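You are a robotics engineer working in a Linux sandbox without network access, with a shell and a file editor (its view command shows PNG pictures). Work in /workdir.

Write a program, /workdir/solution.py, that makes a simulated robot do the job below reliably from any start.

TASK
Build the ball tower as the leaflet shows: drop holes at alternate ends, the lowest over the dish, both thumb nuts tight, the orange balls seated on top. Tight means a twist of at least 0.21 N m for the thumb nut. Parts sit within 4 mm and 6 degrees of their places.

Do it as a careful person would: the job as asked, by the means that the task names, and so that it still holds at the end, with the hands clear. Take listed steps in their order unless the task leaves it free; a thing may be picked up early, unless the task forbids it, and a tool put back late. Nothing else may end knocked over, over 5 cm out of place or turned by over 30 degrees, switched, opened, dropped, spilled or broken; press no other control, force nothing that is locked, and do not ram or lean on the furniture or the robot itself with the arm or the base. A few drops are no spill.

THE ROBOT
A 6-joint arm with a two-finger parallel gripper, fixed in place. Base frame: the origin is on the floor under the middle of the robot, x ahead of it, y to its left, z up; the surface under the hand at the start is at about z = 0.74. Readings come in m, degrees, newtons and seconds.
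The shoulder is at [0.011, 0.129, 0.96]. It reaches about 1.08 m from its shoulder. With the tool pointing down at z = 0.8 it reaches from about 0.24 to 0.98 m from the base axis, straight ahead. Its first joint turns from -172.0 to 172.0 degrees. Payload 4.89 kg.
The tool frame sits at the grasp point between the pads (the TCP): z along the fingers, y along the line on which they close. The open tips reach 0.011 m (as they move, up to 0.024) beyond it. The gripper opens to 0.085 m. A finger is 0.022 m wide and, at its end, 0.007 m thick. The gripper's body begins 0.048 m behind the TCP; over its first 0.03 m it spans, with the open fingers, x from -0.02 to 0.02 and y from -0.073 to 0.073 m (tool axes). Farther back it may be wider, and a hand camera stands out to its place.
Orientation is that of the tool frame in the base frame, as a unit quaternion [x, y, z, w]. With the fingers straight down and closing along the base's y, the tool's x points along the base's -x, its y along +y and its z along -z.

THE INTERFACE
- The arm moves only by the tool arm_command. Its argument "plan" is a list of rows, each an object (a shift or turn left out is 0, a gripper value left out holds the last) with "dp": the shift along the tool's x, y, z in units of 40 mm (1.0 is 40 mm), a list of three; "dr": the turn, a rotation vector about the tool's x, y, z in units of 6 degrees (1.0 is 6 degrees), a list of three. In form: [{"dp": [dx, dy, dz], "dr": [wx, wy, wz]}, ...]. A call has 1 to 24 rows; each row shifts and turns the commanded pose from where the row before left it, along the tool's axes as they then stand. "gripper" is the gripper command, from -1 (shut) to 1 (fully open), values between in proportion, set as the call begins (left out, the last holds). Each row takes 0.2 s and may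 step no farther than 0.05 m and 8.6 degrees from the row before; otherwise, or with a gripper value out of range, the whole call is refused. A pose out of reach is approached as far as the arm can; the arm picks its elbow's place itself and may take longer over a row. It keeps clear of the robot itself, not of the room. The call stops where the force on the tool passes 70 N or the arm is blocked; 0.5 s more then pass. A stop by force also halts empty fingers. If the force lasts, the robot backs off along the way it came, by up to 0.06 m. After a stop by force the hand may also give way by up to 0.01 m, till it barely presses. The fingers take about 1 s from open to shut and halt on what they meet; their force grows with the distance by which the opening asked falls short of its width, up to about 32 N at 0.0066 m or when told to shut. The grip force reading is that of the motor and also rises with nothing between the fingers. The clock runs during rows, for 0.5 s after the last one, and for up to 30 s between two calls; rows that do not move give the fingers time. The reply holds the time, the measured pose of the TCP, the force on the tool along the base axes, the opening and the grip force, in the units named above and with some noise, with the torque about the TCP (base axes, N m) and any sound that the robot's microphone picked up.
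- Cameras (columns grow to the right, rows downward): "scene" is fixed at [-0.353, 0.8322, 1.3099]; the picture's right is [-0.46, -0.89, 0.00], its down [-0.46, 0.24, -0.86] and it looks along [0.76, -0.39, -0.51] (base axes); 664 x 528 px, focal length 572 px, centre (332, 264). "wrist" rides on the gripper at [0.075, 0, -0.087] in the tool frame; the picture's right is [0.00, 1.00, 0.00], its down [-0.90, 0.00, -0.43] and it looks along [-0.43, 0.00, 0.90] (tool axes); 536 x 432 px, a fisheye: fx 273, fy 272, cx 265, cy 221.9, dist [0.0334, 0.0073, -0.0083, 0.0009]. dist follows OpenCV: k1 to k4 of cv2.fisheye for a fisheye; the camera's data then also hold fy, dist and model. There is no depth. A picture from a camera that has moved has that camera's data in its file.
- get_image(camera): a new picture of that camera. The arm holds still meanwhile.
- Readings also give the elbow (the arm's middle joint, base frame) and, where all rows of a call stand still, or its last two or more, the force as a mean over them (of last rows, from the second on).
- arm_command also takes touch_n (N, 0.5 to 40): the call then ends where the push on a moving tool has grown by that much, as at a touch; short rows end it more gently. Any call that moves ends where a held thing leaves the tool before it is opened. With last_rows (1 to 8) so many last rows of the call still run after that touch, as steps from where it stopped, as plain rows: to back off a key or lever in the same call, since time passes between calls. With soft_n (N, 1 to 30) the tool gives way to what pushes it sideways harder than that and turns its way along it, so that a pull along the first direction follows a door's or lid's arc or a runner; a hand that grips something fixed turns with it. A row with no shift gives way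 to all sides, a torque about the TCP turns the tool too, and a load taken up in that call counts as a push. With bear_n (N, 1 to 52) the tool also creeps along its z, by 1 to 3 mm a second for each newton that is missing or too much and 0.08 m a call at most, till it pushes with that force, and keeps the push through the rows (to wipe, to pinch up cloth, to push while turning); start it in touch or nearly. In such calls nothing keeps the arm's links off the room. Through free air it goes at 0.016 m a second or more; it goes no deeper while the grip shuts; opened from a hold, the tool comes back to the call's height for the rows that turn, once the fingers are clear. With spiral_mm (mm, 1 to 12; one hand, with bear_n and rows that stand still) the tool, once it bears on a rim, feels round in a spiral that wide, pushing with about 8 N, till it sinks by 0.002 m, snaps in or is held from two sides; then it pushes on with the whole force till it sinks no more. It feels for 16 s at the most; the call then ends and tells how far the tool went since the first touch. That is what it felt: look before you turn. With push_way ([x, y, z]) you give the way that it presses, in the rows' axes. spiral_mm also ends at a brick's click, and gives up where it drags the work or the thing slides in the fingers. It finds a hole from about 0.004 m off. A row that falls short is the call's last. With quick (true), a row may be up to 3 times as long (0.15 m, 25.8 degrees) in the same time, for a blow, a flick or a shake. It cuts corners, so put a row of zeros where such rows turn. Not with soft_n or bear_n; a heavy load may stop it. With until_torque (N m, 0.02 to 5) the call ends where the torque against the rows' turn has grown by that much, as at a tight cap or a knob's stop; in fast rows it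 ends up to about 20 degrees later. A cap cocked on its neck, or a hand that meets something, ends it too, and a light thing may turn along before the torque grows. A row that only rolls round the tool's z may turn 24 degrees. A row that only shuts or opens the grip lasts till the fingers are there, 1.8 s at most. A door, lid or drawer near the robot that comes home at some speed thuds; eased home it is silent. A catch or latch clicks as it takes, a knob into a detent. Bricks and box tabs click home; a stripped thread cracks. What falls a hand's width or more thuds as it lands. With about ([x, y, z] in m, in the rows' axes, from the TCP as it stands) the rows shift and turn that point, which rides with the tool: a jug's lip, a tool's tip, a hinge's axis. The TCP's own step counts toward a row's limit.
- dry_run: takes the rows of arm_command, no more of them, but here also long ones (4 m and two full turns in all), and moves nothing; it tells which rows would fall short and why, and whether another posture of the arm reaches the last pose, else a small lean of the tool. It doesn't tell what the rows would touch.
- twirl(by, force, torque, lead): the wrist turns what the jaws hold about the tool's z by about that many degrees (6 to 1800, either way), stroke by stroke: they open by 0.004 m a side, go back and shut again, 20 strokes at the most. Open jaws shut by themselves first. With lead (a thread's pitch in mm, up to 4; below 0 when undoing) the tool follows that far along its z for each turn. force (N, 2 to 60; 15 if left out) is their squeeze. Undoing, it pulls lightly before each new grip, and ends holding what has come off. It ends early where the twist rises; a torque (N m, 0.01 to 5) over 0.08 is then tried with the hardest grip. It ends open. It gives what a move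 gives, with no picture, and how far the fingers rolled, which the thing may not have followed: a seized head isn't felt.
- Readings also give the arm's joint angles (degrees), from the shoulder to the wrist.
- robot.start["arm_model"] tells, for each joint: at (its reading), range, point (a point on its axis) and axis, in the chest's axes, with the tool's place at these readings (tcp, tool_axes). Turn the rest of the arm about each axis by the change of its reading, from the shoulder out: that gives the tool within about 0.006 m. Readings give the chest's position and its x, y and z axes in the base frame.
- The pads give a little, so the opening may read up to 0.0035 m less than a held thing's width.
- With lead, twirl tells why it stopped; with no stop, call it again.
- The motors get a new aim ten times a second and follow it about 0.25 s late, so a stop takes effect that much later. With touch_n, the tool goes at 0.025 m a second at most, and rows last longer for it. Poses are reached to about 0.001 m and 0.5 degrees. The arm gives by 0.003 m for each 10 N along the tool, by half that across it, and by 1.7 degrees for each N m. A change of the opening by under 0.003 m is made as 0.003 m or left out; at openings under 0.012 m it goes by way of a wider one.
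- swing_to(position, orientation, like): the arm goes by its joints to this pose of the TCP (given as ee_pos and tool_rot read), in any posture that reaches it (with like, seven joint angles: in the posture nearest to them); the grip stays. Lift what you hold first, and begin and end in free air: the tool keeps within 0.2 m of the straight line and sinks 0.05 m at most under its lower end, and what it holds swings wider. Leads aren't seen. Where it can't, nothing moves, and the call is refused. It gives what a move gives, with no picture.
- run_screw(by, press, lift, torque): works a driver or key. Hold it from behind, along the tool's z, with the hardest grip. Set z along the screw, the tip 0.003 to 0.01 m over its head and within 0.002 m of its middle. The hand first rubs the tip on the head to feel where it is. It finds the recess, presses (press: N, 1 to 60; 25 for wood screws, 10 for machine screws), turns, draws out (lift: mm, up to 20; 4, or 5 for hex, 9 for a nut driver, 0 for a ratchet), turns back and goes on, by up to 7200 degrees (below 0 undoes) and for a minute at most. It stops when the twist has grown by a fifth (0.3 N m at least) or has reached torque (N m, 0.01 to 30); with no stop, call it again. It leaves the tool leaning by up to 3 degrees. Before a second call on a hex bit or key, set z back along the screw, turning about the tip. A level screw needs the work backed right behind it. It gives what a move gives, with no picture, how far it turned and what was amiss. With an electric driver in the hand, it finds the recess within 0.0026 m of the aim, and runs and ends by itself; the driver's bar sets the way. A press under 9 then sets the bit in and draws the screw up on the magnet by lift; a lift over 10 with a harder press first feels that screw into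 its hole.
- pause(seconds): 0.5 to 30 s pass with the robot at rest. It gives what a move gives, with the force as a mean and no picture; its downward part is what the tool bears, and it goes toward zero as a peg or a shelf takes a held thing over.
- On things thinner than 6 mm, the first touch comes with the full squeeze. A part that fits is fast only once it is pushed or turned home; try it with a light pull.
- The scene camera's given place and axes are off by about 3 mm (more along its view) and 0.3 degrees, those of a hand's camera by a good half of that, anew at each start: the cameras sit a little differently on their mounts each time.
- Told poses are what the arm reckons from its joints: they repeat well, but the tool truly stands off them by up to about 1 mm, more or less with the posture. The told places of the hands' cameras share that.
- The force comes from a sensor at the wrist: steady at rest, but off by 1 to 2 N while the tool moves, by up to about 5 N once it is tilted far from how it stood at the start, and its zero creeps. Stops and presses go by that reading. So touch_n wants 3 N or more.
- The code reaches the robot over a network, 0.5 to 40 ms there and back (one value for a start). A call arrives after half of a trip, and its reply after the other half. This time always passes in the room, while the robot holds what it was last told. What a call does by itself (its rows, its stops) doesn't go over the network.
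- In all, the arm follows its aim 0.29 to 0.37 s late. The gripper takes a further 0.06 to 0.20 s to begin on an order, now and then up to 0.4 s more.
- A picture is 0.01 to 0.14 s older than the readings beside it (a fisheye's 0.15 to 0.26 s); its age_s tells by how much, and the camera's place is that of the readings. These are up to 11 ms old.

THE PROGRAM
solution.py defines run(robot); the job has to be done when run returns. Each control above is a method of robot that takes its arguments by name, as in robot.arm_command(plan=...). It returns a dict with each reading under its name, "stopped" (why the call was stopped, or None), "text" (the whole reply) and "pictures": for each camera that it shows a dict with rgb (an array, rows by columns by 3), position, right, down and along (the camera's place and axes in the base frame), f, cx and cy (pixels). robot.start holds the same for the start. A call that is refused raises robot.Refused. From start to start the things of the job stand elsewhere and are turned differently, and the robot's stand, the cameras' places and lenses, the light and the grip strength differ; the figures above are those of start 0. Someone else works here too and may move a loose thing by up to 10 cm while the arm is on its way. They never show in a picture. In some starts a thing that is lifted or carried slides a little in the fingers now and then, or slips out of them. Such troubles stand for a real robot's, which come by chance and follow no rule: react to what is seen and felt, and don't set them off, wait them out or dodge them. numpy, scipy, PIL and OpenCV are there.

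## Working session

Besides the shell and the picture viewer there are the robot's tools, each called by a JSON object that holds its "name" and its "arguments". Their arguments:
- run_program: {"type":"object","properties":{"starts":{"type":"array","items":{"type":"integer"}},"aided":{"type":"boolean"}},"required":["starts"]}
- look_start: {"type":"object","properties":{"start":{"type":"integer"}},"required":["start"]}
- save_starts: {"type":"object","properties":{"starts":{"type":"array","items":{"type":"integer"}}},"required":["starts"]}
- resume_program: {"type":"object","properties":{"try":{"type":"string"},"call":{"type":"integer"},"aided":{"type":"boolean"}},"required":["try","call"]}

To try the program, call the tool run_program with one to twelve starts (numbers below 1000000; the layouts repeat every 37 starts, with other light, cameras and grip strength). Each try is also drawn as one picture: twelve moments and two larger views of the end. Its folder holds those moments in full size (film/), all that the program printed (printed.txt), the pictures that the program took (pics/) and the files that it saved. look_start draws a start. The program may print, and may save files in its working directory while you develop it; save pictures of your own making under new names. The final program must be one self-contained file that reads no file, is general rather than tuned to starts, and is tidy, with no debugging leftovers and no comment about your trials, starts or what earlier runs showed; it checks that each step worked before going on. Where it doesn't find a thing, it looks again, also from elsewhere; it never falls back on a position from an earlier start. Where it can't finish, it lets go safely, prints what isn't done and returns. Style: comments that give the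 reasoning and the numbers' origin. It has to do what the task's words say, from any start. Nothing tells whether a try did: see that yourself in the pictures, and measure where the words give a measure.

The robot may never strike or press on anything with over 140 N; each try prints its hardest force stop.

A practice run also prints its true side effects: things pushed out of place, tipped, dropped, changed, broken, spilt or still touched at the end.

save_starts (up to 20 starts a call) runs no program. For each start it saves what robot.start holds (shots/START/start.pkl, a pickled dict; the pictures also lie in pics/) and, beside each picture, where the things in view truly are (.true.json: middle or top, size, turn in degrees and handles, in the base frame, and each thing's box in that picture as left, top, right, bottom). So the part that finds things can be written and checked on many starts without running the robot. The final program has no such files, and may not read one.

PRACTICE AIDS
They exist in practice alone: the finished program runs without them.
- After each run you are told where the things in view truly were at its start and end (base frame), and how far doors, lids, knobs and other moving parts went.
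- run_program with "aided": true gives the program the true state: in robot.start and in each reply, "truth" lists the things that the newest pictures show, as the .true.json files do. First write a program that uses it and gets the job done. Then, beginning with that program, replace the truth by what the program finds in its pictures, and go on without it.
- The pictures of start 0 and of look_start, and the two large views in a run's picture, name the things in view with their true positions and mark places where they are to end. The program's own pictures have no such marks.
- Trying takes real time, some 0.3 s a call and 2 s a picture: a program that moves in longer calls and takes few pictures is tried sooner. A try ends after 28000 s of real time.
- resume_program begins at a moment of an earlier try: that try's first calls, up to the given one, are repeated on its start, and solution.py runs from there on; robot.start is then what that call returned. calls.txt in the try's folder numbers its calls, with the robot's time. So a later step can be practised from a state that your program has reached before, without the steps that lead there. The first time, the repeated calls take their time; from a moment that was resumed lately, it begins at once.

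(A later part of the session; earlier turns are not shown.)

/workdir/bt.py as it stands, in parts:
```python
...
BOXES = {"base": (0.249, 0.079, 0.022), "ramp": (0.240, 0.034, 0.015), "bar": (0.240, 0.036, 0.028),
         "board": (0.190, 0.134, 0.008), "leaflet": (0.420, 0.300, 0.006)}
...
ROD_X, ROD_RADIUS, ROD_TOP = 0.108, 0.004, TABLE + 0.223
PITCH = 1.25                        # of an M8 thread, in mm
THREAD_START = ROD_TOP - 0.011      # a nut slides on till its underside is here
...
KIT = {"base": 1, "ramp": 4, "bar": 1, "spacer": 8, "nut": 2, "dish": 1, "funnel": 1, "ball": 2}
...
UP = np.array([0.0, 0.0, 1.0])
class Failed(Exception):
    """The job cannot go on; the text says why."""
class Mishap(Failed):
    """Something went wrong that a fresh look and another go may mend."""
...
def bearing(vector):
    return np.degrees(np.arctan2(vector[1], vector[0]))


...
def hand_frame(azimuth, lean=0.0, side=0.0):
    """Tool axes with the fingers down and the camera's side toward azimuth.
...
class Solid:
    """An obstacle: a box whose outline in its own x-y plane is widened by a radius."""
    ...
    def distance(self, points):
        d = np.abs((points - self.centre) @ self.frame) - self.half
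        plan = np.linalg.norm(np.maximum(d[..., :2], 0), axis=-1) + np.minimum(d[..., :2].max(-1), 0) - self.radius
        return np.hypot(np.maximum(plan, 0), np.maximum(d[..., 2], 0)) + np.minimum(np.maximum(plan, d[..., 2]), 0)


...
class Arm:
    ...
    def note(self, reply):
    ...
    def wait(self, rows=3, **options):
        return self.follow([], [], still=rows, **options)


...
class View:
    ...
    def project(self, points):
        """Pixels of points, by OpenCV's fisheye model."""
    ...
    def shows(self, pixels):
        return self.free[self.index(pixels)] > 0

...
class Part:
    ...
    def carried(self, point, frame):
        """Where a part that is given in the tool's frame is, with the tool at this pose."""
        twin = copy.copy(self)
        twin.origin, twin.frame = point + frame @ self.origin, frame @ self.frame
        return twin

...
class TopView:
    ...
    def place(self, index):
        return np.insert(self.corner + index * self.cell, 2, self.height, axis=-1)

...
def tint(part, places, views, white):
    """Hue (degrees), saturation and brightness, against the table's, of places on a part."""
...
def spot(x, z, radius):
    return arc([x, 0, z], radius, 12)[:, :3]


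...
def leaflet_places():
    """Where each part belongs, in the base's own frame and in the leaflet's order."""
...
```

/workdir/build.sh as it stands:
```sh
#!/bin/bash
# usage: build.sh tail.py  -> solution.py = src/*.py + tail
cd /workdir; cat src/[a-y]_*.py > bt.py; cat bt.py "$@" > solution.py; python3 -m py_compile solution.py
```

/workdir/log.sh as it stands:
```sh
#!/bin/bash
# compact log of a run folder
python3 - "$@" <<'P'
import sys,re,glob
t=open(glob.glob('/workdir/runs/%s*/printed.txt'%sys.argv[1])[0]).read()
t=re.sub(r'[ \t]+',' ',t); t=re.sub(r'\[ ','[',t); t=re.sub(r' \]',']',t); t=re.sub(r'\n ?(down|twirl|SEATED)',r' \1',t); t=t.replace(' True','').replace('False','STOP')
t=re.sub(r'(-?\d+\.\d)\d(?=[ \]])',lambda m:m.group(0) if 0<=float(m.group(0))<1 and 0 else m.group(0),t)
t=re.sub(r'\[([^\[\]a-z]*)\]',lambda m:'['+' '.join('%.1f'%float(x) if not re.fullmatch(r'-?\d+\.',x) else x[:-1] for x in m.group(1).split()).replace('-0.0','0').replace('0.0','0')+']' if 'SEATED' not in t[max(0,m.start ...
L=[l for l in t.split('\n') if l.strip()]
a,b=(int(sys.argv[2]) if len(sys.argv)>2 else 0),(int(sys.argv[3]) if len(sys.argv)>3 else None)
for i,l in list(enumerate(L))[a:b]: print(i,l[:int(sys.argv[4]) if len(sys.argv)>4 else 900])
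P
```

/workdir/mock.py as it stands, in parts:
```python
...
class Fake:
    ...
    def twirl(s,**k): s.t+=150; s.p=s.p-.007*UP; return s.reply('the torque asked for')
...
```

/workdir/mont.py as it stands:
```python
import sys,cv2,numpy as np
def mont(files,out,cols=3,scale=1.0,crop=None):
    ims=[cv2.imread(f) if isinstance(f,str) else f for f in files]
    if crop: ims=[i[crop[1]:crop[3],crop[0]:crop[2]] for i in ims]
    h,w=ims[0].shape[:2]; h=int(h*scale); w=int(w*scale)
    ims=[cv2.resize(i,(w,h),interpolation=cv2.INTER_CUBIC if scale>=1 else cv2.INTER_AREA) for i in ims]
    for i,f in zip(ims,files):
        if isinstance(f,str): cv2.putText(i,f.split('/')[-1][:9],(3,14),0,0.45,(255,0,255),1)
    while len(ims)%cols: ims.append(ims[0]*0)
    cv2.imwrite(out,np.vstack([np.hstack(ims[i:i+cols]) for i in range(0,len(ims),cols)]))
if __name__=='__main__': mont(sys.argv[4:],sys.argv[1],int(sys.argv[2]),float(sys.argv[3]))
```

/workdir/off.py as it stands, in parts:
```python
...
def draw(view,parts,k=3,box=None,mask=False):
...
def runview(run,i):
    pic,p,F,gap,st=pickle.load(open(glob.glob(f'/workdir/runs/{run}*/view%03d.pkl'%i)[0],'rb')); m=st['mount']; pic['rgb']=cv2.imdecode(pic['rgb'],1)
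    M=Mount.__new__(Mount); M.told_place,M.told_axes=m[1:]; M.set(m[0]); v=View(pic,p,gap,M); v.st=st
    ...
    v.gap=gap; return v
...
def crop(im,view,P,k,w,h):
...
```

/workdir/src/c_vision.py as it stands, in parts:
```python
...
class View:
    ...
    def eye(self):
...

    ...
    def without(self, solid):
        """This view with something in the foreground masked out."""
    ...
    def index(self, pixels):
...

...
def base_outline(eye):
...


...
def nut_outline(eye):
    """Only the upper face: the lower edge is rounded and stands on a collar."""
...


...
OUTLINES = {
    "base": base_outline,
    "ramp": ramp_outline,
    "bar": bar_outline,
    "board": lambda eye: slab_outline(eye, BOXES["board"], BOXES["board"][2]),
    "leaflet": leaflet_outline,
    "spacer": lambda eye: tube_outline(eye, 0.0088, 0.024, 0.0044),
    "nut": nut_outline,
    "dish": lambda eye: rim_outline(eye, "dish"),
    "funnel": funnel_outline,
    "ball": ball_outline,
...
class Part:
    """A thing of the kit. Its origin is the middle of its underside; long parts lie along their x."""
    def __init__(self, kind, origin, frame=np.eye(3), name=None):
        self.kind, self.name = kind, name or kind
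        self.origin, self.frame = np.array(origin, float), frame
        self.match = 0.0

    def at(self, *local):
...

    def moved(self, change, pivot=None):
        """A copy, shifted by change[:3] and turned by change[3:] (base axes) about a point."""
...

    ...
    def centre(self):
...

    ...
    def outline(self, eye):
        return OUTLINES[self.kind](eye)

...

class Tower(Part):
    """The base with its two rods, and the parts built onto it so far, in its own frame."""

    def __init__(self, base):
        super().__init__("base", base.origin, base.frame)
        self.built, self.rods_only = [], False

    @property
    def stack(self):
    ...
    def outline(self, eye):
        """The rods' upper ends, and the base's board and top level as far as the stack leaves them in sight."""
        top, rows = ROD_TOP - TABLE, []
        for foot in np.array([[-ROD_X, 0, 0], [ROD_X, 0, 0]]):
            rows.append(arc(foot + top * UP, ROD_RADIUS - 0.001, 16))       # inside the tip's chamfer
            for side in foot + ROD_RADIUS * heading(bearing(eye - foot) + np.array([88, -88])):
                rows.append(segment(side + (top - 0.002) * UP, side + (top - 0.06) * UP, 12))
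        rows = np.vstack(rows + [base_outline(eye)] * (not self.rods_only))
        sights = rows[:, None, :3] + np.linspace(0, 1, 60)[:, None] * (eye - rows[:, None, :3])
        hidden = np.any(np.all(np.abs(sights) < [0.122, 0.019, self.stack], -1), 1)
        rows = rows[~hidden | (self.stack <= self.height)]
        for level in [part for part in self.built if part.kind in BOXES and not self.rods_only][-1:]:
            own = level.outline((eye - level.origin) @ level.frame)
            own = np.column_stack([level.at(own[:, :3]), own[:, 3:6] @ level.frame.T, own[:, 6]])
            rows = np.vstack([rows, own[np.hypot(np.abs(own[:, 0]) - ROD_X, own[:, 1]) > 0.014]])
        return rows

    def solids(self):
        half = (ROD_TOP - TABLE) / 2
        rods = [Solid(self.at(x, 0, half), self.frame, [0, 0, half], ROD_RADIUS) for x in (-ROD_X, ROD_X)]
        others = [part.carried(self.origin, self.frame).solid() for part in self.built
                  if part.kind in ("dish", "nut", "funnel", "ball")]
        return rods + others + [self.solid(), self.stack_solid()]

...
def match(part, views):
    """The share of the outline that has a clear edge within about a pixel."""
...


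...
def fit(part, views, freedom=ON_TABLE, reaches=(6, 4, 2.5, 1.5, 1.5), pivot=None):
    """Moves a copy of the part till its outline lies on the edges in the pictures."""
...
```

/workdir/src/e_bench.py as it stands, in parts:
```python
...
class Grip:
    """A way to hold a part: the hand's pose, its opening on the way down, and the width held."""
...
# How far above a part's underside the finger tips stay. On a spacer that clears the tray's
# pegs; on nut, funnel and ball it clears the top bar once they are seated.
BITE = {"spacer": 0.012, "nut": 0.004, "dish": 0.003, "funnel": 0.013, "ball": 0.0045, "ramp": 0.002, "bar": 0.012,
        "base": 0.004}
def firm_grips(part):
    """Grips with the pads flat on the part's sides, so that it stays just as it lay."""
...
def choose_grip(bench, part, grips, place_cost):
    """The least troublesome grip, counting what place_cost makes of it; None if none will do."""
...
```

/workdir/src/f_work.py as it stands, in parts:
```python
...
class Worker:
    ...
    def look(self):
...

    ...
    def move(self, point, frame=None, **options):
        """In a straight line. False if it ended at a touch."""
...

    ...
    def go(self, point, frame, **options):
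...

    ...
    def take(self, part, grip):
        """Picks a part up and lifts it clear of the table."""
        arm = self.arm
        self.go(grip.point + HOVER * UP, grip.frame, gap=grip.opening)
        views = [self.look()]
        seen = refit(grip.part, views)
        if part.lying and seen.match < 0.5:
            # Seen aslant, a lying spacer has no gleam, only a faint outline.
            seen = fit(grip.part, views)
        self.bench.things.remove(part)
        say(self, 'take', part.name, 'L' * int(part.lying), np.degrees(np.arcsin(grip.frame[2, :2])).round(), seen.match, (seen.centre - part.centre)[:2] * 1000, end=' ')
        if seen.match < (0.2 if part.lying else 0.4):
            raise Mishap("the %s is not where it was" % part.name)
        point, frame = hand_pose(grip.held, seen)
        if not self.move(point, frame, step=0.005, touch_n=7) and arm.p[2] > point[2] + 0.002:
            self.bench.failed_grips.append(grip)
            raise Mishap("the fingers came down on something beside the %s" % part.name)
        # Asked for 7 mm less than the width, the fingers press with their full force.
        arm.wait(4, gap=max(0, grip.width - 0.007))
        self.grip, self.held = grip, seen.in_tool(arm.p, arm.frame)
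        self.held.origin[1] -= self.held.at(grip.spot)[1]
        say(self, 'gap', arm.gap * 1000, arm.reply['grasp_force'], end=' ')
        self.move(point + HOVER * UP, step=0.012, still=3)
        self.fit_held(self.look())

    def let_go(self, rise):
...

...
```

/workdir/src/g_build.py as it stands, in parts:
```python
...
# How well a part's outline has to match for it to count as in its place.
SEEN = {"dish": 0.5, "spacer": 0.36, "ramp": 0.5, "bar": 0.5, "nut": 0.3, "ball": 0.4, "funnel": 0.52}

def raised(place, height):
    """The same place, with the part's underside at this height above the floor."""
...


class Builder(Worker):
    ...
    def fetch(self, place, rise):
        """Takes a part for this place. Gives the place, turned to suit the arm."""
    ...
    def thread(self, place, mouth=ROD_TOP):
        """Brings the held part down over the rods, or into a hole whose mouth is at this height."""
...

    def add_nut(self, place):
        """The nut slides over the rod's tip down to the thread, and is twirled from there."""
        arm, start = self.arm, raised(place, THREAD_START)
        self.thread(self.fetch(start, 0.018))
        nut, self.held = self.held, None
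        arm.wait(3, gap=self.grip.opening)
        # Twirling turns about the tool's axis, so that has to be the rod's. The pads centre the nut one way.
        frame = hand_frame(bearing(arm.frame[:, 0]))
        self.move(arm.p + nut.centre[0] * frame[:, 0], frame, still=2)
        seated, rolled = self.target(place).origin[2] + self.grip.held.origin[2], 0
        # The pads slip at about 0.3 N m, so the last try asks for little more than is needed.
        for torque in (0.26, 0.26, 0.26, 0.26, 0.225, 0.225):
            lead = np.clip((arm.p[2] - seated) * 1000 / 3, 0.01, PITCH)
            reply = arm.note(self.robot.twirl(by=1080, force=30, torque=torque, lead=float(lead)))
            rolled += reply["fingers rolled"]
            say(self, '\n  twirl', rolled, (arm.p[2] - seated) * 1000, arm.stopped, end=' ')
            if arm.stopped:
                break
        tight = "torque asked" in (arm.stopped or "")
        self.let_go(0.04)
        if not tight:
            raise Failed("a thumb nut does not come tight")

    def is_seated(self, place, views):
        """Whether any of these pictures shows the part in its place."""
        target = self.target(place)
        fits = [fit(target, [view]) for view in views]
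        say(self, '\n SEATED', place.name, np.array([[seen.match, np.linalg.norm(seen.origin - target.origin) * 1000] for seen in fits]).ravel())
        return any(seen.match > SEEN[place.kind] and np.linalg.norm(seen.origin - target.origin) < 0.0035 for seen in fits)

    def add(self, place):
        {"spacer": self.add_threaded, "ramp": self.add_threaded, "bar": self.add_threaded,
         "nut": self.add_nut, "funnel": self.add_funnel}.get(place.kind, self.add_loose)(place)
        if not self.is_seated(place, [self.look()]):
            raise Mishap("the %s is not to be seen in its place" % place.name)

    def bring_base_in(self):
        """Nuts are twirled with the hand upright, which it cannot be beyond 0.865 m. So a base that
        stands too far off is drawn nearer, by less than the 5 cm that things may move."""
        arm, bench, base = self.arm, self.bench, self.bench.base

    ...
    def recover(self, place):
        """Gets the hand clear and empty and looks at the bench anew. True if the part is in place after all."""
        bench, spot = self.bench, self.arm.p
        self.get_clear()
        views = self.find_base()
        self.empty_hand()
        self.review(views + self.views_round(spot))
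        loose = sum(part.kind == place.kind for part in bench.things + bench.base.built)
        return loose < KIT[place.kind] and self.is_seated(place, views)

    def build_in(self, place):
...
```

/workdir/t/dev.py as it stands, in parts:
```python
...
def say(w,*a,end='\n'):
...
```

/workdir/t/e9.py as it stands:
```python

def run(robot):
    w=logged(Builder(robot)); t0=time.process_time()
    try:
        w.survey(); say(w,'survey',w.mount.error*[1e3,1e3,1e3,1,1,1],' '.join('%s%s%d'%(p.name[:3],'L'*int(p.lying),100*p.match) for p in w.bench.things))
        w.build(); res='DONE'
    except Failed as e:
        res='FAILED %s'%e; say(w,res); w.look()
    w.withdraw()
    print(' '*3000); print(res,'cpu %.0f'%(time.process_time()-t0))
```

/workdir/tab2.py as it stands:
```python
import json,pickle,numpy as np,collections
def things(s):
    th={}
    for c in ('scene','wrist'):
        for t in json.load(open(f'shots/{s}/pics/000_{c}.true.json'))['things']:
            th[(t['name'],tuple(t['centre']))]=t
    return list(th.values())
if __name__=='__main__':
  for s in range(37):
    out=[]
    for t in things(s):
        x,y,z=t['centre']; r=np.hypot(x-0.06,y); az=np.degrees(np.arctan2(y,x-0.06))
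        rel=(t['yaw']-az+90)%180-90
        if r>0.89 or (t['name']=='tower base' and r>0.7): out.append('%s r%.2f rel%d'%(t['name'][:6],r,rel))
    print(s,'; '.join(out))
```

View /workdir/v/a.png

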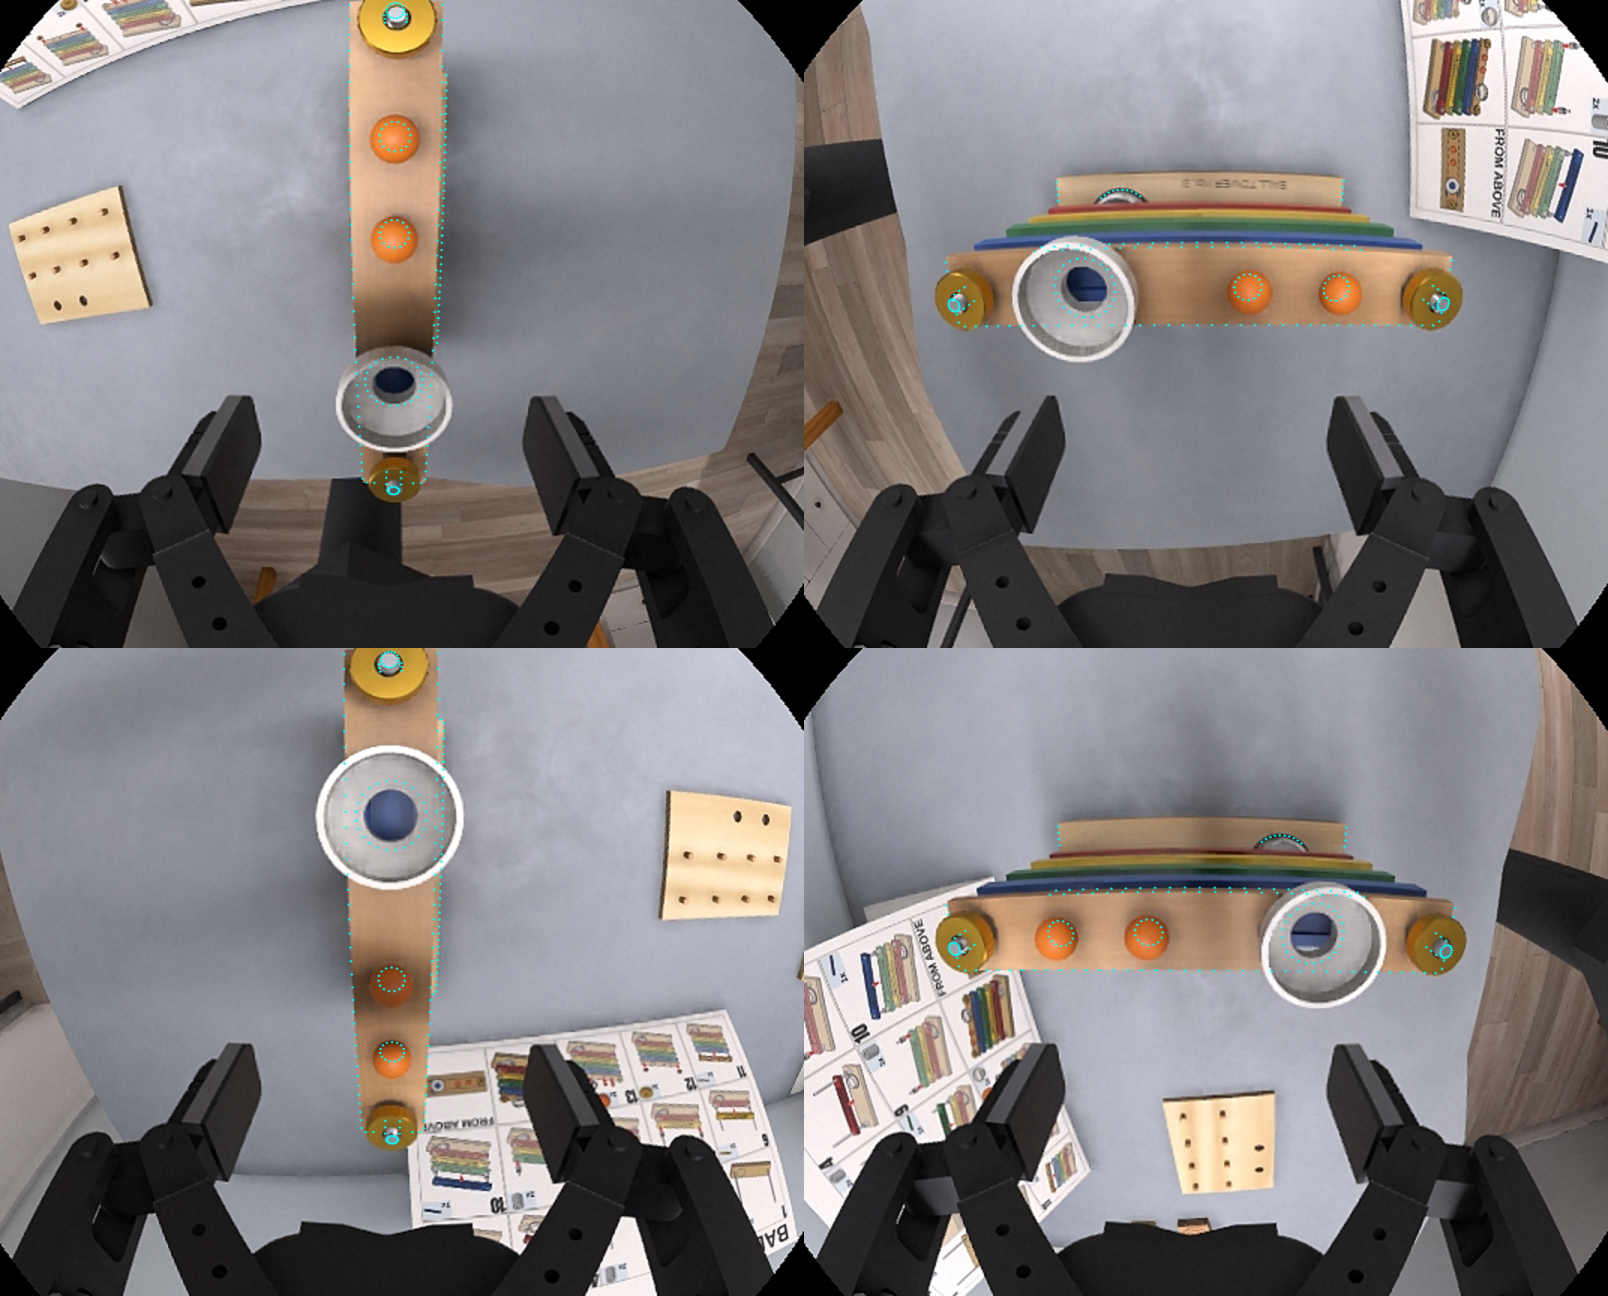

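```bash
cd /workdir; ./log.sh 036_start0 0 200 330 | grep -v "^[0-9]* take spacer \[.*SEATED spacer \[0.[5-9]" | cut -c1-330; sed -n '405,418p;436,448p' runs/036_start0/calls.txt | cut -c1-250
```

```text
0 survey [-0.2 0.4 3.9 -0.1 0.1 -0.1] lea91 boa89 red89 yel85 blu84 gre76 bar78 fun88 dis90 nut86 nut79 bal85 bal85 spa84 spa83 spa82 spa82 spa82 spa80 spa79 spaL100 | t56 c36 v16
1 take dish [12 0] 0.62 [0.3 1.2] gap 47.6 31.0 held 0.46 [0.3 0.3 -0.8] [0.1 -0.8 0] held 0.61 [0 0 0.1] [0.1 0.2 0] sight 0.74 [-0.4 0.1] rest 2.52 | t101 c52 v19
2  SEATED dish [0.89 0.98] | t107 c55 v20
5 take red [6 0] 0.88 [0.3 0.8] gap 34.0 31.1 held 0.75 [-0.2 0.2 0.2] [-0.1 0.6 0.1] held 0.72 [0 0 0.1] [-0.1 0 0] held 0.8 [0 0.2 0.2] [0.1 0.1 -0.1] sight 0.79 [-0.1 -0.1] 0.79 settle 2 [-0.1 -0.1] -0.06  down 161.02 [0.6 0.5 0]  down 117.22 [1.4 -0.3 0.1] ease [0.7 -0.1 0.1]  down 76.62 [0.5 0.1 0]  down 37.62 [0.3 0.1 0]  
8 take yellow [6 0] 0.77 [-0.2 0.9] gap 34.0 30.9 held 0.78 [-0.4 0.1 -0.1] [0.2 0.5 -0.1] held 0.77 [-0.2 -0.1 1.9] [0 -0.7 0.1] held 0.78 [0 0.1 0.3] [0 0.3 0] sight 0.79 [-0.1 -0.2] 0.74 settle 1 [0.2 0.1] 0.05  down 122.23 [0 0 -0.2]  down 78.73 [-0.2 -0.2 -0.5]  down 38.53 [0 -0.2 -0.5]  down -0.77 [-0.4 0 0.8]  SEATED yell
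11 take green [0 0] 0.69 [0.2 0.9] gap 34.0 31.2 held 0.74 [0.8 0.3 -0.8] [-0.2 0 0.1] held 0.75 [0.3 -0.1 0.3] [0 -0.4 0] held 0.67 [-0.3 0 -0.2] [-0.1 0.3 0] sight 0.62 [-0.1 -0.8] 0.58 settle 4 [-0.1 0.1] -0.16  down 83.16 [-0.1 0 0.1]  down 39.86 [-0.1 -0.8 -0.1]  down 0.36 [0.4 0.3 0.1]  SEATED green [0.71 0.17] | t511 c247
13 take spacer L [45 0] 1.0 [0.7 0] gap 16.8 24.0 held 0.57 [-3.6 0.2 5.6] [0 0.8 0] put -0.38 | t578 c276 v65
14 take spacer [0 0] 0.18 [1.6 -0.7] 
15 MISHAP the spacer is not where it was | t586 c280 v66
16 missing {'spacer': 1} found [('spacer', array([0.63, 0.16, 0.75]), 0.75)] | t619 c298 v73
17 take spacer [0 0] 0.47 [0.1 1.0] gap 17.6 31.6 held 0.63 [-0.6 0.3 -0.2] [0 -2.0 0] held 0.5 [0.1 -0.1 -0.1] [-0.1 0.4 -0] sight 0.59 [0.2 -0.3] 0.42 settle 0 [-0.1 -0.1] -0.0  down 26.66 [1.4 2.2 1.1] ease [-0.1 -0.3 0.2]  down -1.94 [0 -0.5 0.1]  SEATED spacer [0.4 0.72] | t654 c316 v77
18 take blue [0 0] 0.77 [0.3 0.9] gap 34.0 30.7 held 0.56 [0.1 0.3 0.1] [0 0.2 -0.1] held 0.53 [0 -0.1 -0.8] [0.1 -0.5 0] held 0.55 [-0.1 0.1 0.7] [0.1 0.4 0] sight 0.72 [-0.5 0.1] 0.73 settle 7 [0.1 0.1] -0.08  down 44.82 [0.8 -0.7 3.1]  down 3.42 [0.1 -0.4 1.3] STOP held 0.55 [0.4 -0.1 2.8] [0 -0.7 0.1] level [0.9 0.8 -0] -56.
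19 take bar [-6 0] 0.69 [0.4 1.2] gap 36.0 28.1 held 0.61 [0.9 0.2 -1.4] [0 0 0.1] held 0.72 [0 0 10.1] [0.2 0.7 0.2] held 0.72 [0.1 0.1 -0.1] [0 0.1 0] sight 0.63 [0.3 0.2] 0.65 settle 6 [0.1 0.1] -0.02  down 29.3 [-0.1 -0.2 0.6]  down -0.6 [0 -0.1 0.7] STOP  SEATED bar [0.67 1.13] | t780 c380 v88
20 take nut [0 0] 0.71 [-0.3 0.9] gap 27.6 24.5 held 0.53 [-0.2 0.4 -0.2] [0.1 -0.2 0] held 0.43 [0.5 -0.2 -0.6] [0 3.8 0] sight 0.72 [0.1 -0.5] 0.55 settle 2 [0.2 0.1] 0.0  down 0.47 [-0.2 0.2 0] STOP  twirl 1060.0 0.82 None  twirl 1960.0 -1.88 None  twirl 2161.0 -2.88 the twist at the wrist rose to the torque asked for  SEATED
21 take nut [16 0] 0.75 [0.1 0.8] gap 28.0 30.3 held 0.37 [-0.3 0.4 0.5] [0.1 1.7 0] [heard: thud] 
22 MISHAP the nut is not in the fingers | t1007 c414 v94
23 missing {'nut': 1} found [('nut', array([0.42, 0.66, 0.75]), 0.85)] | t1040 c433 v101
24 take nut [16 0] 0.73 [-0.1 0.8] gap 27.6 24.7 held 0.39 [-0.8 0.3 0.7] [0 1.9 -0] [heard: thud] 
25 MISHAP the nut is not in the fingers | t1063 c444 v103
26 missing {'nut': 1} found [] | t1094 c460 v110
27  SEATED nut [0.32 0.9 0.19 1.17 0.2 0.83 0.02 0.94] | t1094 c460 v110
28 take ball [0 0] 0.74 [-0.4 1.0] gap 18.8 26.5 held 0.71 [-0.8 0.3 1.0] [0 0 -0] held 0.73 [-0.1 -0 0.1] [0 0 0] sight 0.61 [-0.3 0.3] rest -0.01 | t1127 c474 v113
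29  SEATED ball [0.61 0.79] | t1131 c477 v114
30 take ball [0 0] 0.81 [-0.3 1] gap 18.8 26.0 held 0.72 [0.2 0.2 0.8] [0 0 -0] held 0.68 [0.3 0 -0.3] [0 0 -0] sight 0.67 [-0.1 -0.2] rest 0.03 | t1164 c491 v117
31  SEATED ball [0.68 0.47] | t1167 c494 v118
32 take funnel [0 0] 0.08 [0.2 0.7] 
33 MISHAP the funnel is not where it was | t1177 c497 v119
34 missing {'funnel': 1} found [('funnel', array([0.43, 0.78, 0.75]), 0.89)] | t1212 c516 v126
35 take funnel [0 0] 0.62 [0.4 1.3] gap 52.0 31.0 held 0.47 [-0.4 0.1 -0.3] [0 -0.8 0] held 0.53 [0.1 0 -0.2] [0 0.2 0] sight 0.48 [0.2 -0.3] settle 0 [0.1 -0.2] 0.0  down 0.14 [-0.1 0.2 0.4] STOP  SEATED funnel [0.71 0.61] | t1243 c533 v130
36 FAILED the tower's base is nowhere to be seen | t1305 c573 v150
37 FAILED the tower's base is nowhere to be seen cpu 32
405 987.2 s get_image
406 989.7 s arm_command
407 995.1 s arm_command
408 995.1 s get_image
409 998.2 s arm_command
410 1000.1 s arm_command
411 1003.4 s arm_command
412 1003.4 s get_image
413 1005.1 s arm_command
414 1007.0 s arm_command
415 1008.7 s arm_command
416 1010.0 s arm_command
417 1011.2 s arm_command
418 1014.7 s arm_command
436 1049.3 s arm_command
437 1049.3 s get_image
438 1052.4 s arm_command
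439 1054.2 s arm_command
440 1056.5 s arm_command
441 1056.5 s get_image
442 1058.6 s arm_command
443 1062.3 s arm_command
444 1063.4 s arm_command
445 1065.0 s arm_command
446 1066.3 s arm_command
447 1071.7 s arm_command
448 1071.8 s get_image
```

```bash
cd /workdir; python3 - <<'E'
import re
p='src/c_vision.py'; s=open(p).read()
old=s[s.index('        rows = np.vstack(rows + [base_outline(eye)] * (not self.rods_only))'):s.index('    def solids(self):')]
new='''        rows = np.vstack(rows + [base_outline(eye)] * (not self.rods_only))
        if self.stack > self.height:
            rows = in_sight(rows, eye, [Solid(self.stack / 2 * UP, np.eye(3), [0.122, 0.019, self.stack / 2])])
        for level in [part for part in self.built if part.kind in BOXES and not self.rods_only][-1:]:
            own = level.outline((eye - level.origin) @ level.frame)
            own = np.column_stack([level.at(own[:, :3]), own[:, 3:6] @ level.frame.T, own[:, 6]])
            rows = np.vstack([rows, own[np.hypot(np.abs(own[:, 0]) - ROD_X, own[:, 1]) > 0.014]])
        return in_sight(rows, eye, [part.solid() for part in self.built if part.kind in ("nut", "ball", "funnel")])

'''
s=s.replace(old,new)
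s=s.replace('''class Tower(Part):''','''def in_sight(rows, eye, solids):
    """The samples of an outline that none of the solids hides from the eye."""
    for solid in solids:
        sights = rows[:, None, :3] + np.linspace(0, 1, 60)[:, None] * (eye - rows[:, None, :3])
        rows = rows[solid.distance(sights).min(1) > 0]
    return rows


class Tower(Part):''')
open(p,'w').write(s)
E
./build.sh; cat > /tmp/a1.py <<'E'
import sys; sys.path.insert(0,'/workdir')
from off import *
import os
for run,idx in (('036_start9',range(100,117)),('036_start0',list(range(95,99))+list(range(104,108))+list(range(127,135))),('036_start5',None),('036_start16',None)):
    n=len(glob.glob(f'runs/{run}/view*.pkl'))
    out=[]
    for i in idx or range(n-32,n-16):
        v=runview(run,i)
        if np.hypot(*(v.tcp-v.base.origin)[:2])>.15: continue
        w=v.without(v.held.solid()) if v.held else v
        t=fit(v.base,[w]); sh=[fit(v.base.moved(np.r_[d*v.base.frame[:,0],0,0,0]),[w]).match for d in (.02,.05)]
        out.append('%d/%d:%.2f(%.2f %.2f)'%(i,len(v.base.built),t.match,*sh))
    print(run,*out)
E
python3 /tmp/a1.py
```

```text
036_start9 100/15:0.54(0.27 0.22) 103/16:0.79(0.55 0.50) 104/16:0.73(0.51 0.49) 107/17:0.74(0.61 0.62) 108/17:0.70(0.58 0.57) 111/18:0.78(0.46 0.37) 112/18:0.58(0.43 0.40) 113/19:0.72(0.52 0.46) 114/19:0.76(0.49 0.43) 115/19:0.75(0.53 0.46) 116/19:0.80(0.49 0.40)
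036_start0 95/15:0.70(0.29 0.24) 96/15:0.72(0.35 0.31) 97/15:0.68(0.31 0.26) 98/15:0.69(0.42 0.39) 104/15:0.70(0.30 0.25) 105/15:0.74(0.37 0.31) 106/15:0.67(0.28 0.24) 107/15:0.66(0.39 0.37) 129/18:0.63(0.48 0.42) 130/18:0.50(0.40 0.35) 131/19:0.69(0.35 0.34) 132/19:0.64(0.40 0.28) 133/19:0.65(0.38 0.30) 134/19:0.69(0.48 0.43)
036_start5 100/16:0.79(0.52 0.55) 101/16:0.75(0.51 0.51) 104/17:0.73(0.48 0.35) 105/17:0.64(0.49 0.49) 108/18:0.80(0.65 0.52) 109/18:0.60(0.45 0.38) 110/19:0.61(0.48 0.37) 111/19:0.69(0.35 0.29) 112/19:0.76(0.46 0.40) 113/19:0.73(0.41 0.38) 114/19:0.80(0.32 0.22)
036_start16 119/16:0.72(0.45 0.38) 120/16:0.64(0.45 0.42) 123/17:0.70(0.52 0.55) 124/17:0.66(0.55 0.50) 127/18:0.72(0.39 0.30) 128/18:0.59(0.41 0.34) 129/19:0.70(0.52 0.45) 130/19:0.67(0.46 0.37) 131/19:0.68(0.52 0.44) 132/19:0.70(0.44 0.38) 133/19:0.82(0.30 0.31)
```

```bash
cd /workdir; cat > /tmp/a2.py <<'E'
import sys; sys.path.insert(0,'/workdir')
from off import *
ims=[]
for run in ('036_start9','036_start0','036_start5','036_start16','033_start12'):
    n=len(glob.glob(f'runs/{run}/view*.pkl')); out=[]
    for i in range(60,n):
        v=runview(run,i)
        if len(v.base.built) not in (14,15,19) or v.held or np.hypot(*(v.tcp-v.base.origin)[:2])>.15: continue
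        if len(v.base.built)==19 and len(out)>14: continue
        for pl in leaflet_places()[14:16]:
            t=pl.carried(v.base.origin,v.base.frame)
            if not v.shows(v.project(t.centre)): continue
            f=fit(t,[v]); c=tint(t,spot(0,t.height,.009),[v],np.ones(3)*255.); 
            w=tint(v.base,spot(0.01,v.base.stack,.008),[v],np.ones(3)*255.)
            out.append('%d/%d%s:%.2f h%.0f s%.2f (h%.0f s%.2f)'%(i,len(v.base.built),'-+'[int(pl.origin[0]>0)],f.match,c[0],c[1],w[0],w[1]))
            if len(v.base.built)<19: ims.append(crop(draw(v,[f],2),v,t.centre,2,200,200))
    print(run,*out,sep='\n  ')
mont(ims[:48],'v/a.png',8)
E
python3 /tmp/a2.py | paste - - - | cut -c1-200
```

```text
036_start9	  96/14-:0.42 h41 s0.77 (h29 s0.47)	  100/15+:0.52 h41 s0.77 (h0 s0.00)
  113/19-:0.54 h42 s0.70 (h26 s0.45)	  113/19+:0.41 h39 s0.75 (h26 s0.45)	  114/19-:0.40 h41 s0.74 (h27 s0.44)
  114/19+:0.53 h39 s0.74 (h27 s0.44)	  115/19-:0.51 h42 s0.72 (h27 s0.38)	  115/19+:0.51 h41 s0.72 (h27 s0.38)
  116/19-:0.44 h41 s0.72 (h26 s0.37)	  116/19+:0.46 h40 s0.75 (h26 s0.37)	  117/19+:0.50 h60 s0.35 (h28 s0.37)
  118/19+:0.50 h40 s0.75 (h27 s0.42)	  119/19-:0.44 h41 s0.72 (h28 s0.42)	  119/19+:0.61 h41 s0.71 (h28 s0.42)
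  122/19-:0.54 h40 s0.60 (h29 s0.41)	  122/19+:0.48 h40 s0.78 (h29 s0.41)	036_start0
  92/14-:0.48 h39 s0.85 (h30 s0.60)	  95/15-:0.51 h39 s0.75 (h30 s0.58)	  95/15+:0.25 h31 s0.35 (h30 s0.58)
  96/15-:0.56 h51 s0.15 (h29 s0.63)	  96/15+:0.16 h31 s0.21 (h29 s0.63)	  97/15-:0.49 h40 s0.77 (h29 s0.59)
  97/15+:0.19 h37 s0.29 (h29 s0.59)	  98/15-:0.63 h40 s0.71 (h30 s0.59)	  98/15+:0.16 h28 s0.57 (h30 s0.59)
  104/15-:0.52 h40 s0.75 (h29 s0.58)	  104/15+:0.31 h27 s0.31 (h29 s0.58)	  105/15-:0.64 h60 s0.09 (h29 s0.64)
  105/15+:0.20 h36 s0.23 (h29 s0.64)	  106/15-:0.46 h40 s0.77 (h30 s0.58)	  106/15+:0.20 h35 s0.29 (h30 s0.58)
  107/15-:0.62 h40 s0.72 (h29 s0.60)	  107/15+:0.07 h28 s0.57 (h29 s0.60)	036_start5
  93/14-:0.57 h45 s0.72 (h39 s0.40)	  97/15+:0.43 h42 s0.79 (h33 s0.47)	  110/19-:0.38 h40 s0.78 (h35 s0.40)
  110/19+:0.45 h60 s0.13 (h35 s0.40)	  111/19-:0.50 h42 s0.76 (h32 s0.47)	  111/19+:0.43 h43 s0.75 (h32 s0.47)
  112/19-:0.51 h43 s0.75 (h34 s0.49)	  112/19+:0.44 h44 s0.74 (h34 s0.49)	  113/19-:0.40 h41 s0.78 (h32 s0.41)
  113/19+:0.44 h43 s0.75 (h32 s0.41)	  114/19-:0.61 h59 s0.38 (h37 s0.37)	  114/19+:0.58 h44 s0.71 (h37 s0.37)
  115/19-:0.60 h60 s0.07 (h35 s0.43)	  116/19-:0.60 h43 s0.74 (h32 s0.45)	  116/19+:0.30 h42 s0.66 (h32 s0.45)
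036_start16	  109/14-:0.39 h43 s0.82 (h32 s0.52)	  116/15+:0.41 h41 s0.81 (h33 s0.49)
  129/19-:0.46 h44 s0.73 (h32 s0.51)	  129/19+:0.53 h39 s0.79 (h32 s0.51)	  130/19-:0.50 h43 s0.76 (h32 s0.48)
  130/19+:0.48 h40 s0.80 (h32 s0.48)	  131/19-:0.52 h44 s0.75 (h33 s0.44)	  131/19+:0.45 h42 s0.77 (h33 s0.44)
  132/19-:0.43 h44 s0.76 (h32 s0.43)	  132/19+:0.47 h40 s0.80 (h32 s0.43)	  133/19+:0.53 h56 s0.48 (h33 s0.42)
  134/19+:0.49 h41 s0.80 (h35 s0.45)	  135/19-:0.47 h42 s0.76 (h32 s0.47)	  135/19+:0.58 h44 s0.76 (h32 s0.47)
  146/19-:0.47 h43 s0.77 (h32 s0.39)	033_start12	  101/14-:0.53 h45 s0.76 (h0 s0.00)
  105/15+:0.35 h45 s0.78 (h37 s0.43)		
```

View /workdir/v/a.png

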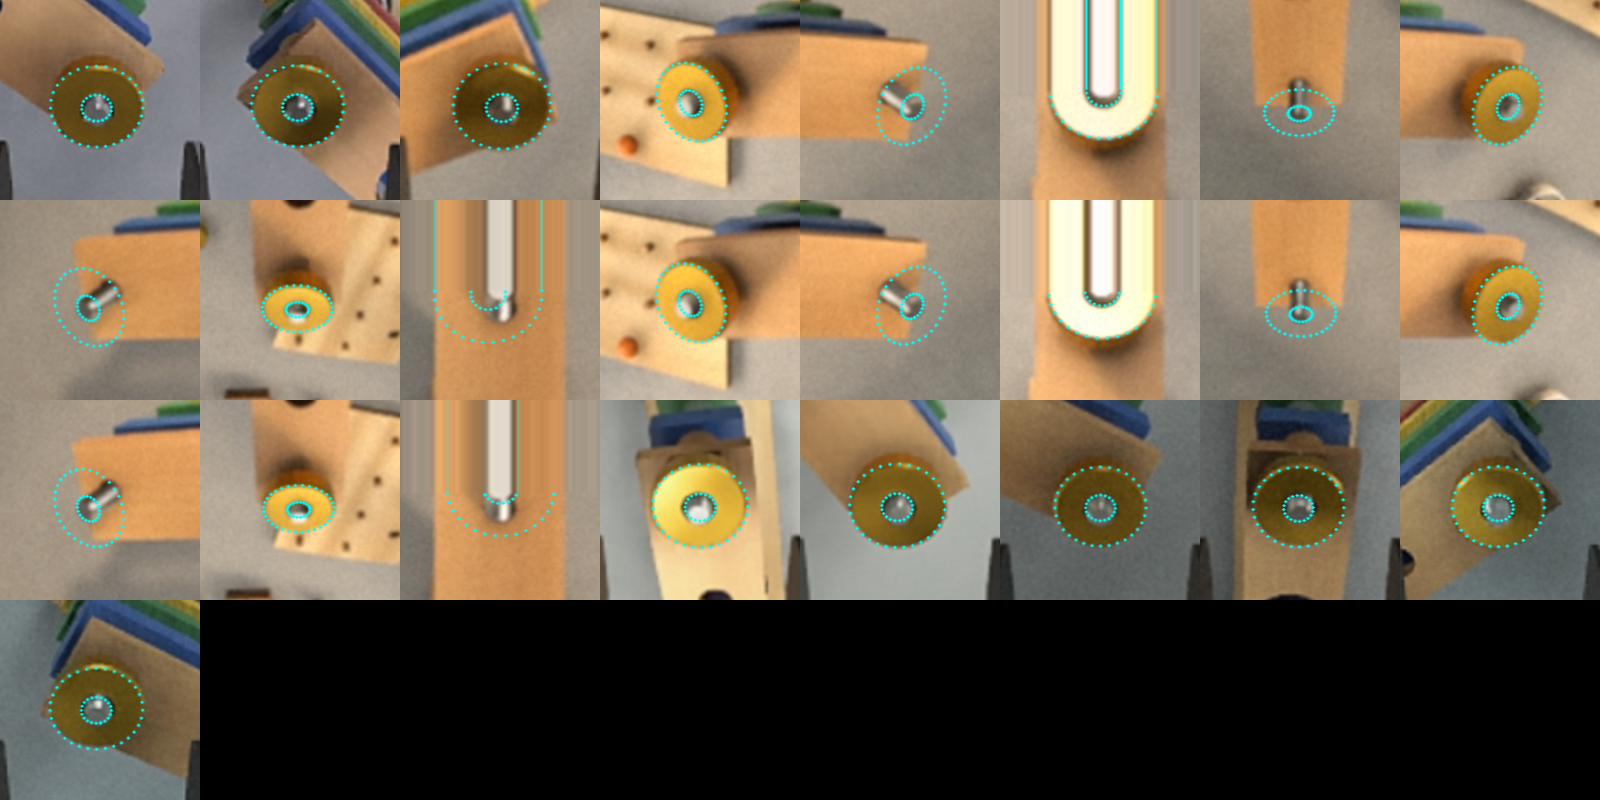

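```bash
cd /workdir; python3 - <<'E'
p='src/c_vision.py'; s=open(p).read()
s=s.replace('''    "nut": nut_outline,
''','''    "nut": nut_outline,
    "nut on rod": lambda eye: nut_outline(eye)[:32],       # the rod fills its bore
''')
s=s.replace('''        self.kind, self.name = kind, name or kind
''','''        self.kind, self.name, self.shape = kind, name or kind, kind
''')
s=s.replace("return OUTLINES[self.kind](eye)","return OUTLINES[self.shape](eye)")
open(p,'w').write(s)

p='src/g_build.py'; s=open(p).read()
old=s[s.index('    def add_nut(self, place):'):s.index('    def add(self, place):')]
new='''    def add_nut(self, place):
        """The nut slides over the rod's tip down to the thread, and is twirled from there."""
        arm = self.arm
        self.thread(self.fetch(raised(place, THREAD_START), 0.018))
        # The pads centre the nut one way; the other way it is where it was last seen in them.
        nut = Part("nut", [*(arm.p + self.held.centre[0] * arm.frame[:, 0])[:2], THREAD_START])
        self.held = None
        arm.wait(3, gap=self.grip.opening)
        self.tighten(place, nut)

    def tighten(self, place, nut):
        """Twirls a nut that is on its rod till it is tight. The open fingers are round it or above it."""
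        arm = self.arm
        # Twirling turns about the tool's axis, so that has to be the rod's.
        grip = Grip(nut, nut.origin, hand_frame(bearing(arm.frame[:, 0])), self.grip.width, 0.005, self.grip.opening)
        self.move(grip.point, grip.frame, step=0.005, touch_n=7, still=2)
        seated, rolled = grip.point[2] + self.target(place).origin[2] - nut.origin[2], 0
        # The pads slip at about 0.3 N m, so the last tries ask for little more than is needed.
        for torque in (0.26, 0.26, 0.26, 0.26, 0.225, 0.225):
            lead = np.clip((arm.p[2] - seated) * 1000 / 3, 0.01, PITCH)
            reply = arm.note(self.robot.twirl(by=1080, force=30, torque=torque, lead=float(lead)))
            rolled += reply["fingers rolled"]
            say(self, '\\n  twirl', rolled, (arm.p[2] - seated) * 1000, arm.stopped, end=' ')
            if arm.stopped:
                break
        tight = "torque asked" in (arm.stopped or "")
        self.let_go(0.04)
        if not tight:
            raise Mishap("a thumb nut does not come tight")

    def finish_nut(self, place, views):
        """Tightens a nut that these pictures show on its rod. False if there is none."""
        heights = np.linspace(self.target(place).origin[2], THREAD_START, 4)
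        nut = max((self.seen_at(raised(place, height), views) for height in heights), key=lambda nut: nut.match)
        say(self, 'on rod', nut.match, nut.origin[2] * 1000)
        if nut.match < SEEN["nut"]:
            return False
        nut.origin[:2] = self.target(place).origin[:2]
        self.grip = choose_grip(self.bench, nut, firm_grips(nut), lambda held, gap: 0)
        if self.grip is None:
            raise Failed("the hand cannot get at a thumb nut on its rod")
        self.go(self.grip.point + 0.04 * UP, self.grip.frame, gap=self.grip.opening)
        self.tighten(place, nut)
        return self.is_seated(place, [self.look()])

    def seen_at(self, place, views):
        """The part of this place as the pictures show it. If it is not within 3.5 mm, it does not match."""
        target = self.target(place)
        target.shape = "nut on rod" if place.kind == "nut" else place.kind
        seen = fit(target, views)
        say(self, '%.2f/%.1f' % (seen.match, np.linalg.norm(seen.origin - target.origin) * 1000), end=' ')
        seen.match *= np.linalg.norm(seen.origin - target.origin) < 0.0035
        return seen

    def is_seated(self, place, views):
        """Whether any of these pictures shows the part in its place."""
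        say(self, '\\n SEATED', place.name, end=' ')
        seated = any(self.seen_at(place, [view]).match > SEEN[place.kind] for view in views)
        say(self, '')
        return seated

'''
s=s.replace(old,new)
s=s.replace('''        loose = sum(part.kind == place.kind for part in bench.things + bench.base.built)
        return loose < KIT[place.kind] and self.is_seated(place, views)
''','''        if sum(part.kind == place.kind for part in bench.things + bench.base.built) == KIT[place.kind]:
            return False
        return self.finish_nut(place, views) if place.kind == "nut" else self.is_seated(place, views)
''')
s=s.replace('"nut": 0.3,','"nut": 0.45,')
open(p,'w').write(s)
p='src/e_bench.py'; s=open(p).read()
s=s.replace('"nut": 0.004,','"nut": 0.002,')
s=s.replace("pegs; on nut, funnel and ball it clears the top bar once they are seated.","pegs; on funnel and ball it clears the top bar once they are seated.")
open(p,'w').write(s)
p='src/f_work.py'; s=open(p).read()
s=s.replace('''        # Asked for 7 mm less than the width, the fingers press with their full force.
        arm.wait(4, gap=max(0, grip.width - 0.007))''','''        # Asked for 10 mm less than the width, the fingers press with their full force.
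        arm.wait(4, gap=max(0, grip.width - 0.01))''')
open(p,'w').write(s)
E
./build.sh t/dev.py t/e9.py; sed -i 's/t=pl.carried(v.base.origin,v.base.frame)/t=pl.carried(v.base.origin,v.base.frame); t.shape="nut on rod"/; s/ h%.0f s%.2f (h%.0f s%.2f)//; s/,c\[0\],c\[1\],w\[0\],w\[1\])/)/; s/sep=.\\n  .//' /tmp/a2.py; python3 /tmp/a2.py
```

```text
036_start9 96/14-:0.56 100/15+:0.64 113/19-:0.69 113/19+:0.59 114/19-:0.62 114/19+:0.75 115/19-:0.71 115/19+:0.76 116/19-:0.65 116/19+:0.65 117/19+:0.55 118/19+:0.62 119/19-:0.65 119/19+:0.79 122/19-:0.54 122/19+:0.63
036_start0 92/14-:0.70 95/15-:0.63 95/15+:0.20 96/15-:0.67 96/15+:0.08 97/15-:0.61 97/15+:0.13 98/15-:0.62 98/15+:0.03 104/15-:0.65 104/15+:0.17 105/15-:0.72 105/15+:0.14 106/15-:0.61 106/15+:0.11 107/15-:0.65 107/15+:0.02
036_start5 93/14-:0.72 97/15+:0.54 110/19-:0.59 110/19+:0.66 111/19-:0.73 111/19+:0.61 112/19-:0.66 112/19+:0.64 113/19-:0.60 113/19+:0.63 114/19-:0.73 114/19+:0.65 115/19-:0.66 116/19-:0.78 116/19+:0.66
036_start16 109/14-:0.61 116/15+:0.60 129/19-:0.66 129/19+:0.78 130/19-:0.71 130/19+:0.71 131/19-:0.77 131/19+:0.68 132/19-:0.63 132/19+:0.73 133/19+:0.64 134/19+:0.69 135/19-:0.73 135/19+:0.79 146/19-:0.72
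033_start12 101/14-:0.75 105/15+:0.51
```

```bash
cd /workdir; sed -i 's/"nut": 0.45,/"nut": 0.36,/' src/g_build.py; ./build.sh t/dev.py t/e9.py; timeout 500 python3 mock.py 0 16 2>&1 | tail -8 | cut -c1-600
```

```text
0 L0 ok 1056s cpu7 spacL(45,0) down
16 L16 ok 1166s cpu10 base [-33.54 -28.48  -0.     0.     0.     0.  ] 0.01697056274847714 0.8564813093940951 base 0.0 [0. 0. 0.] spacL(-38,0) down blue(0,36W) down bar(0,20) down
```

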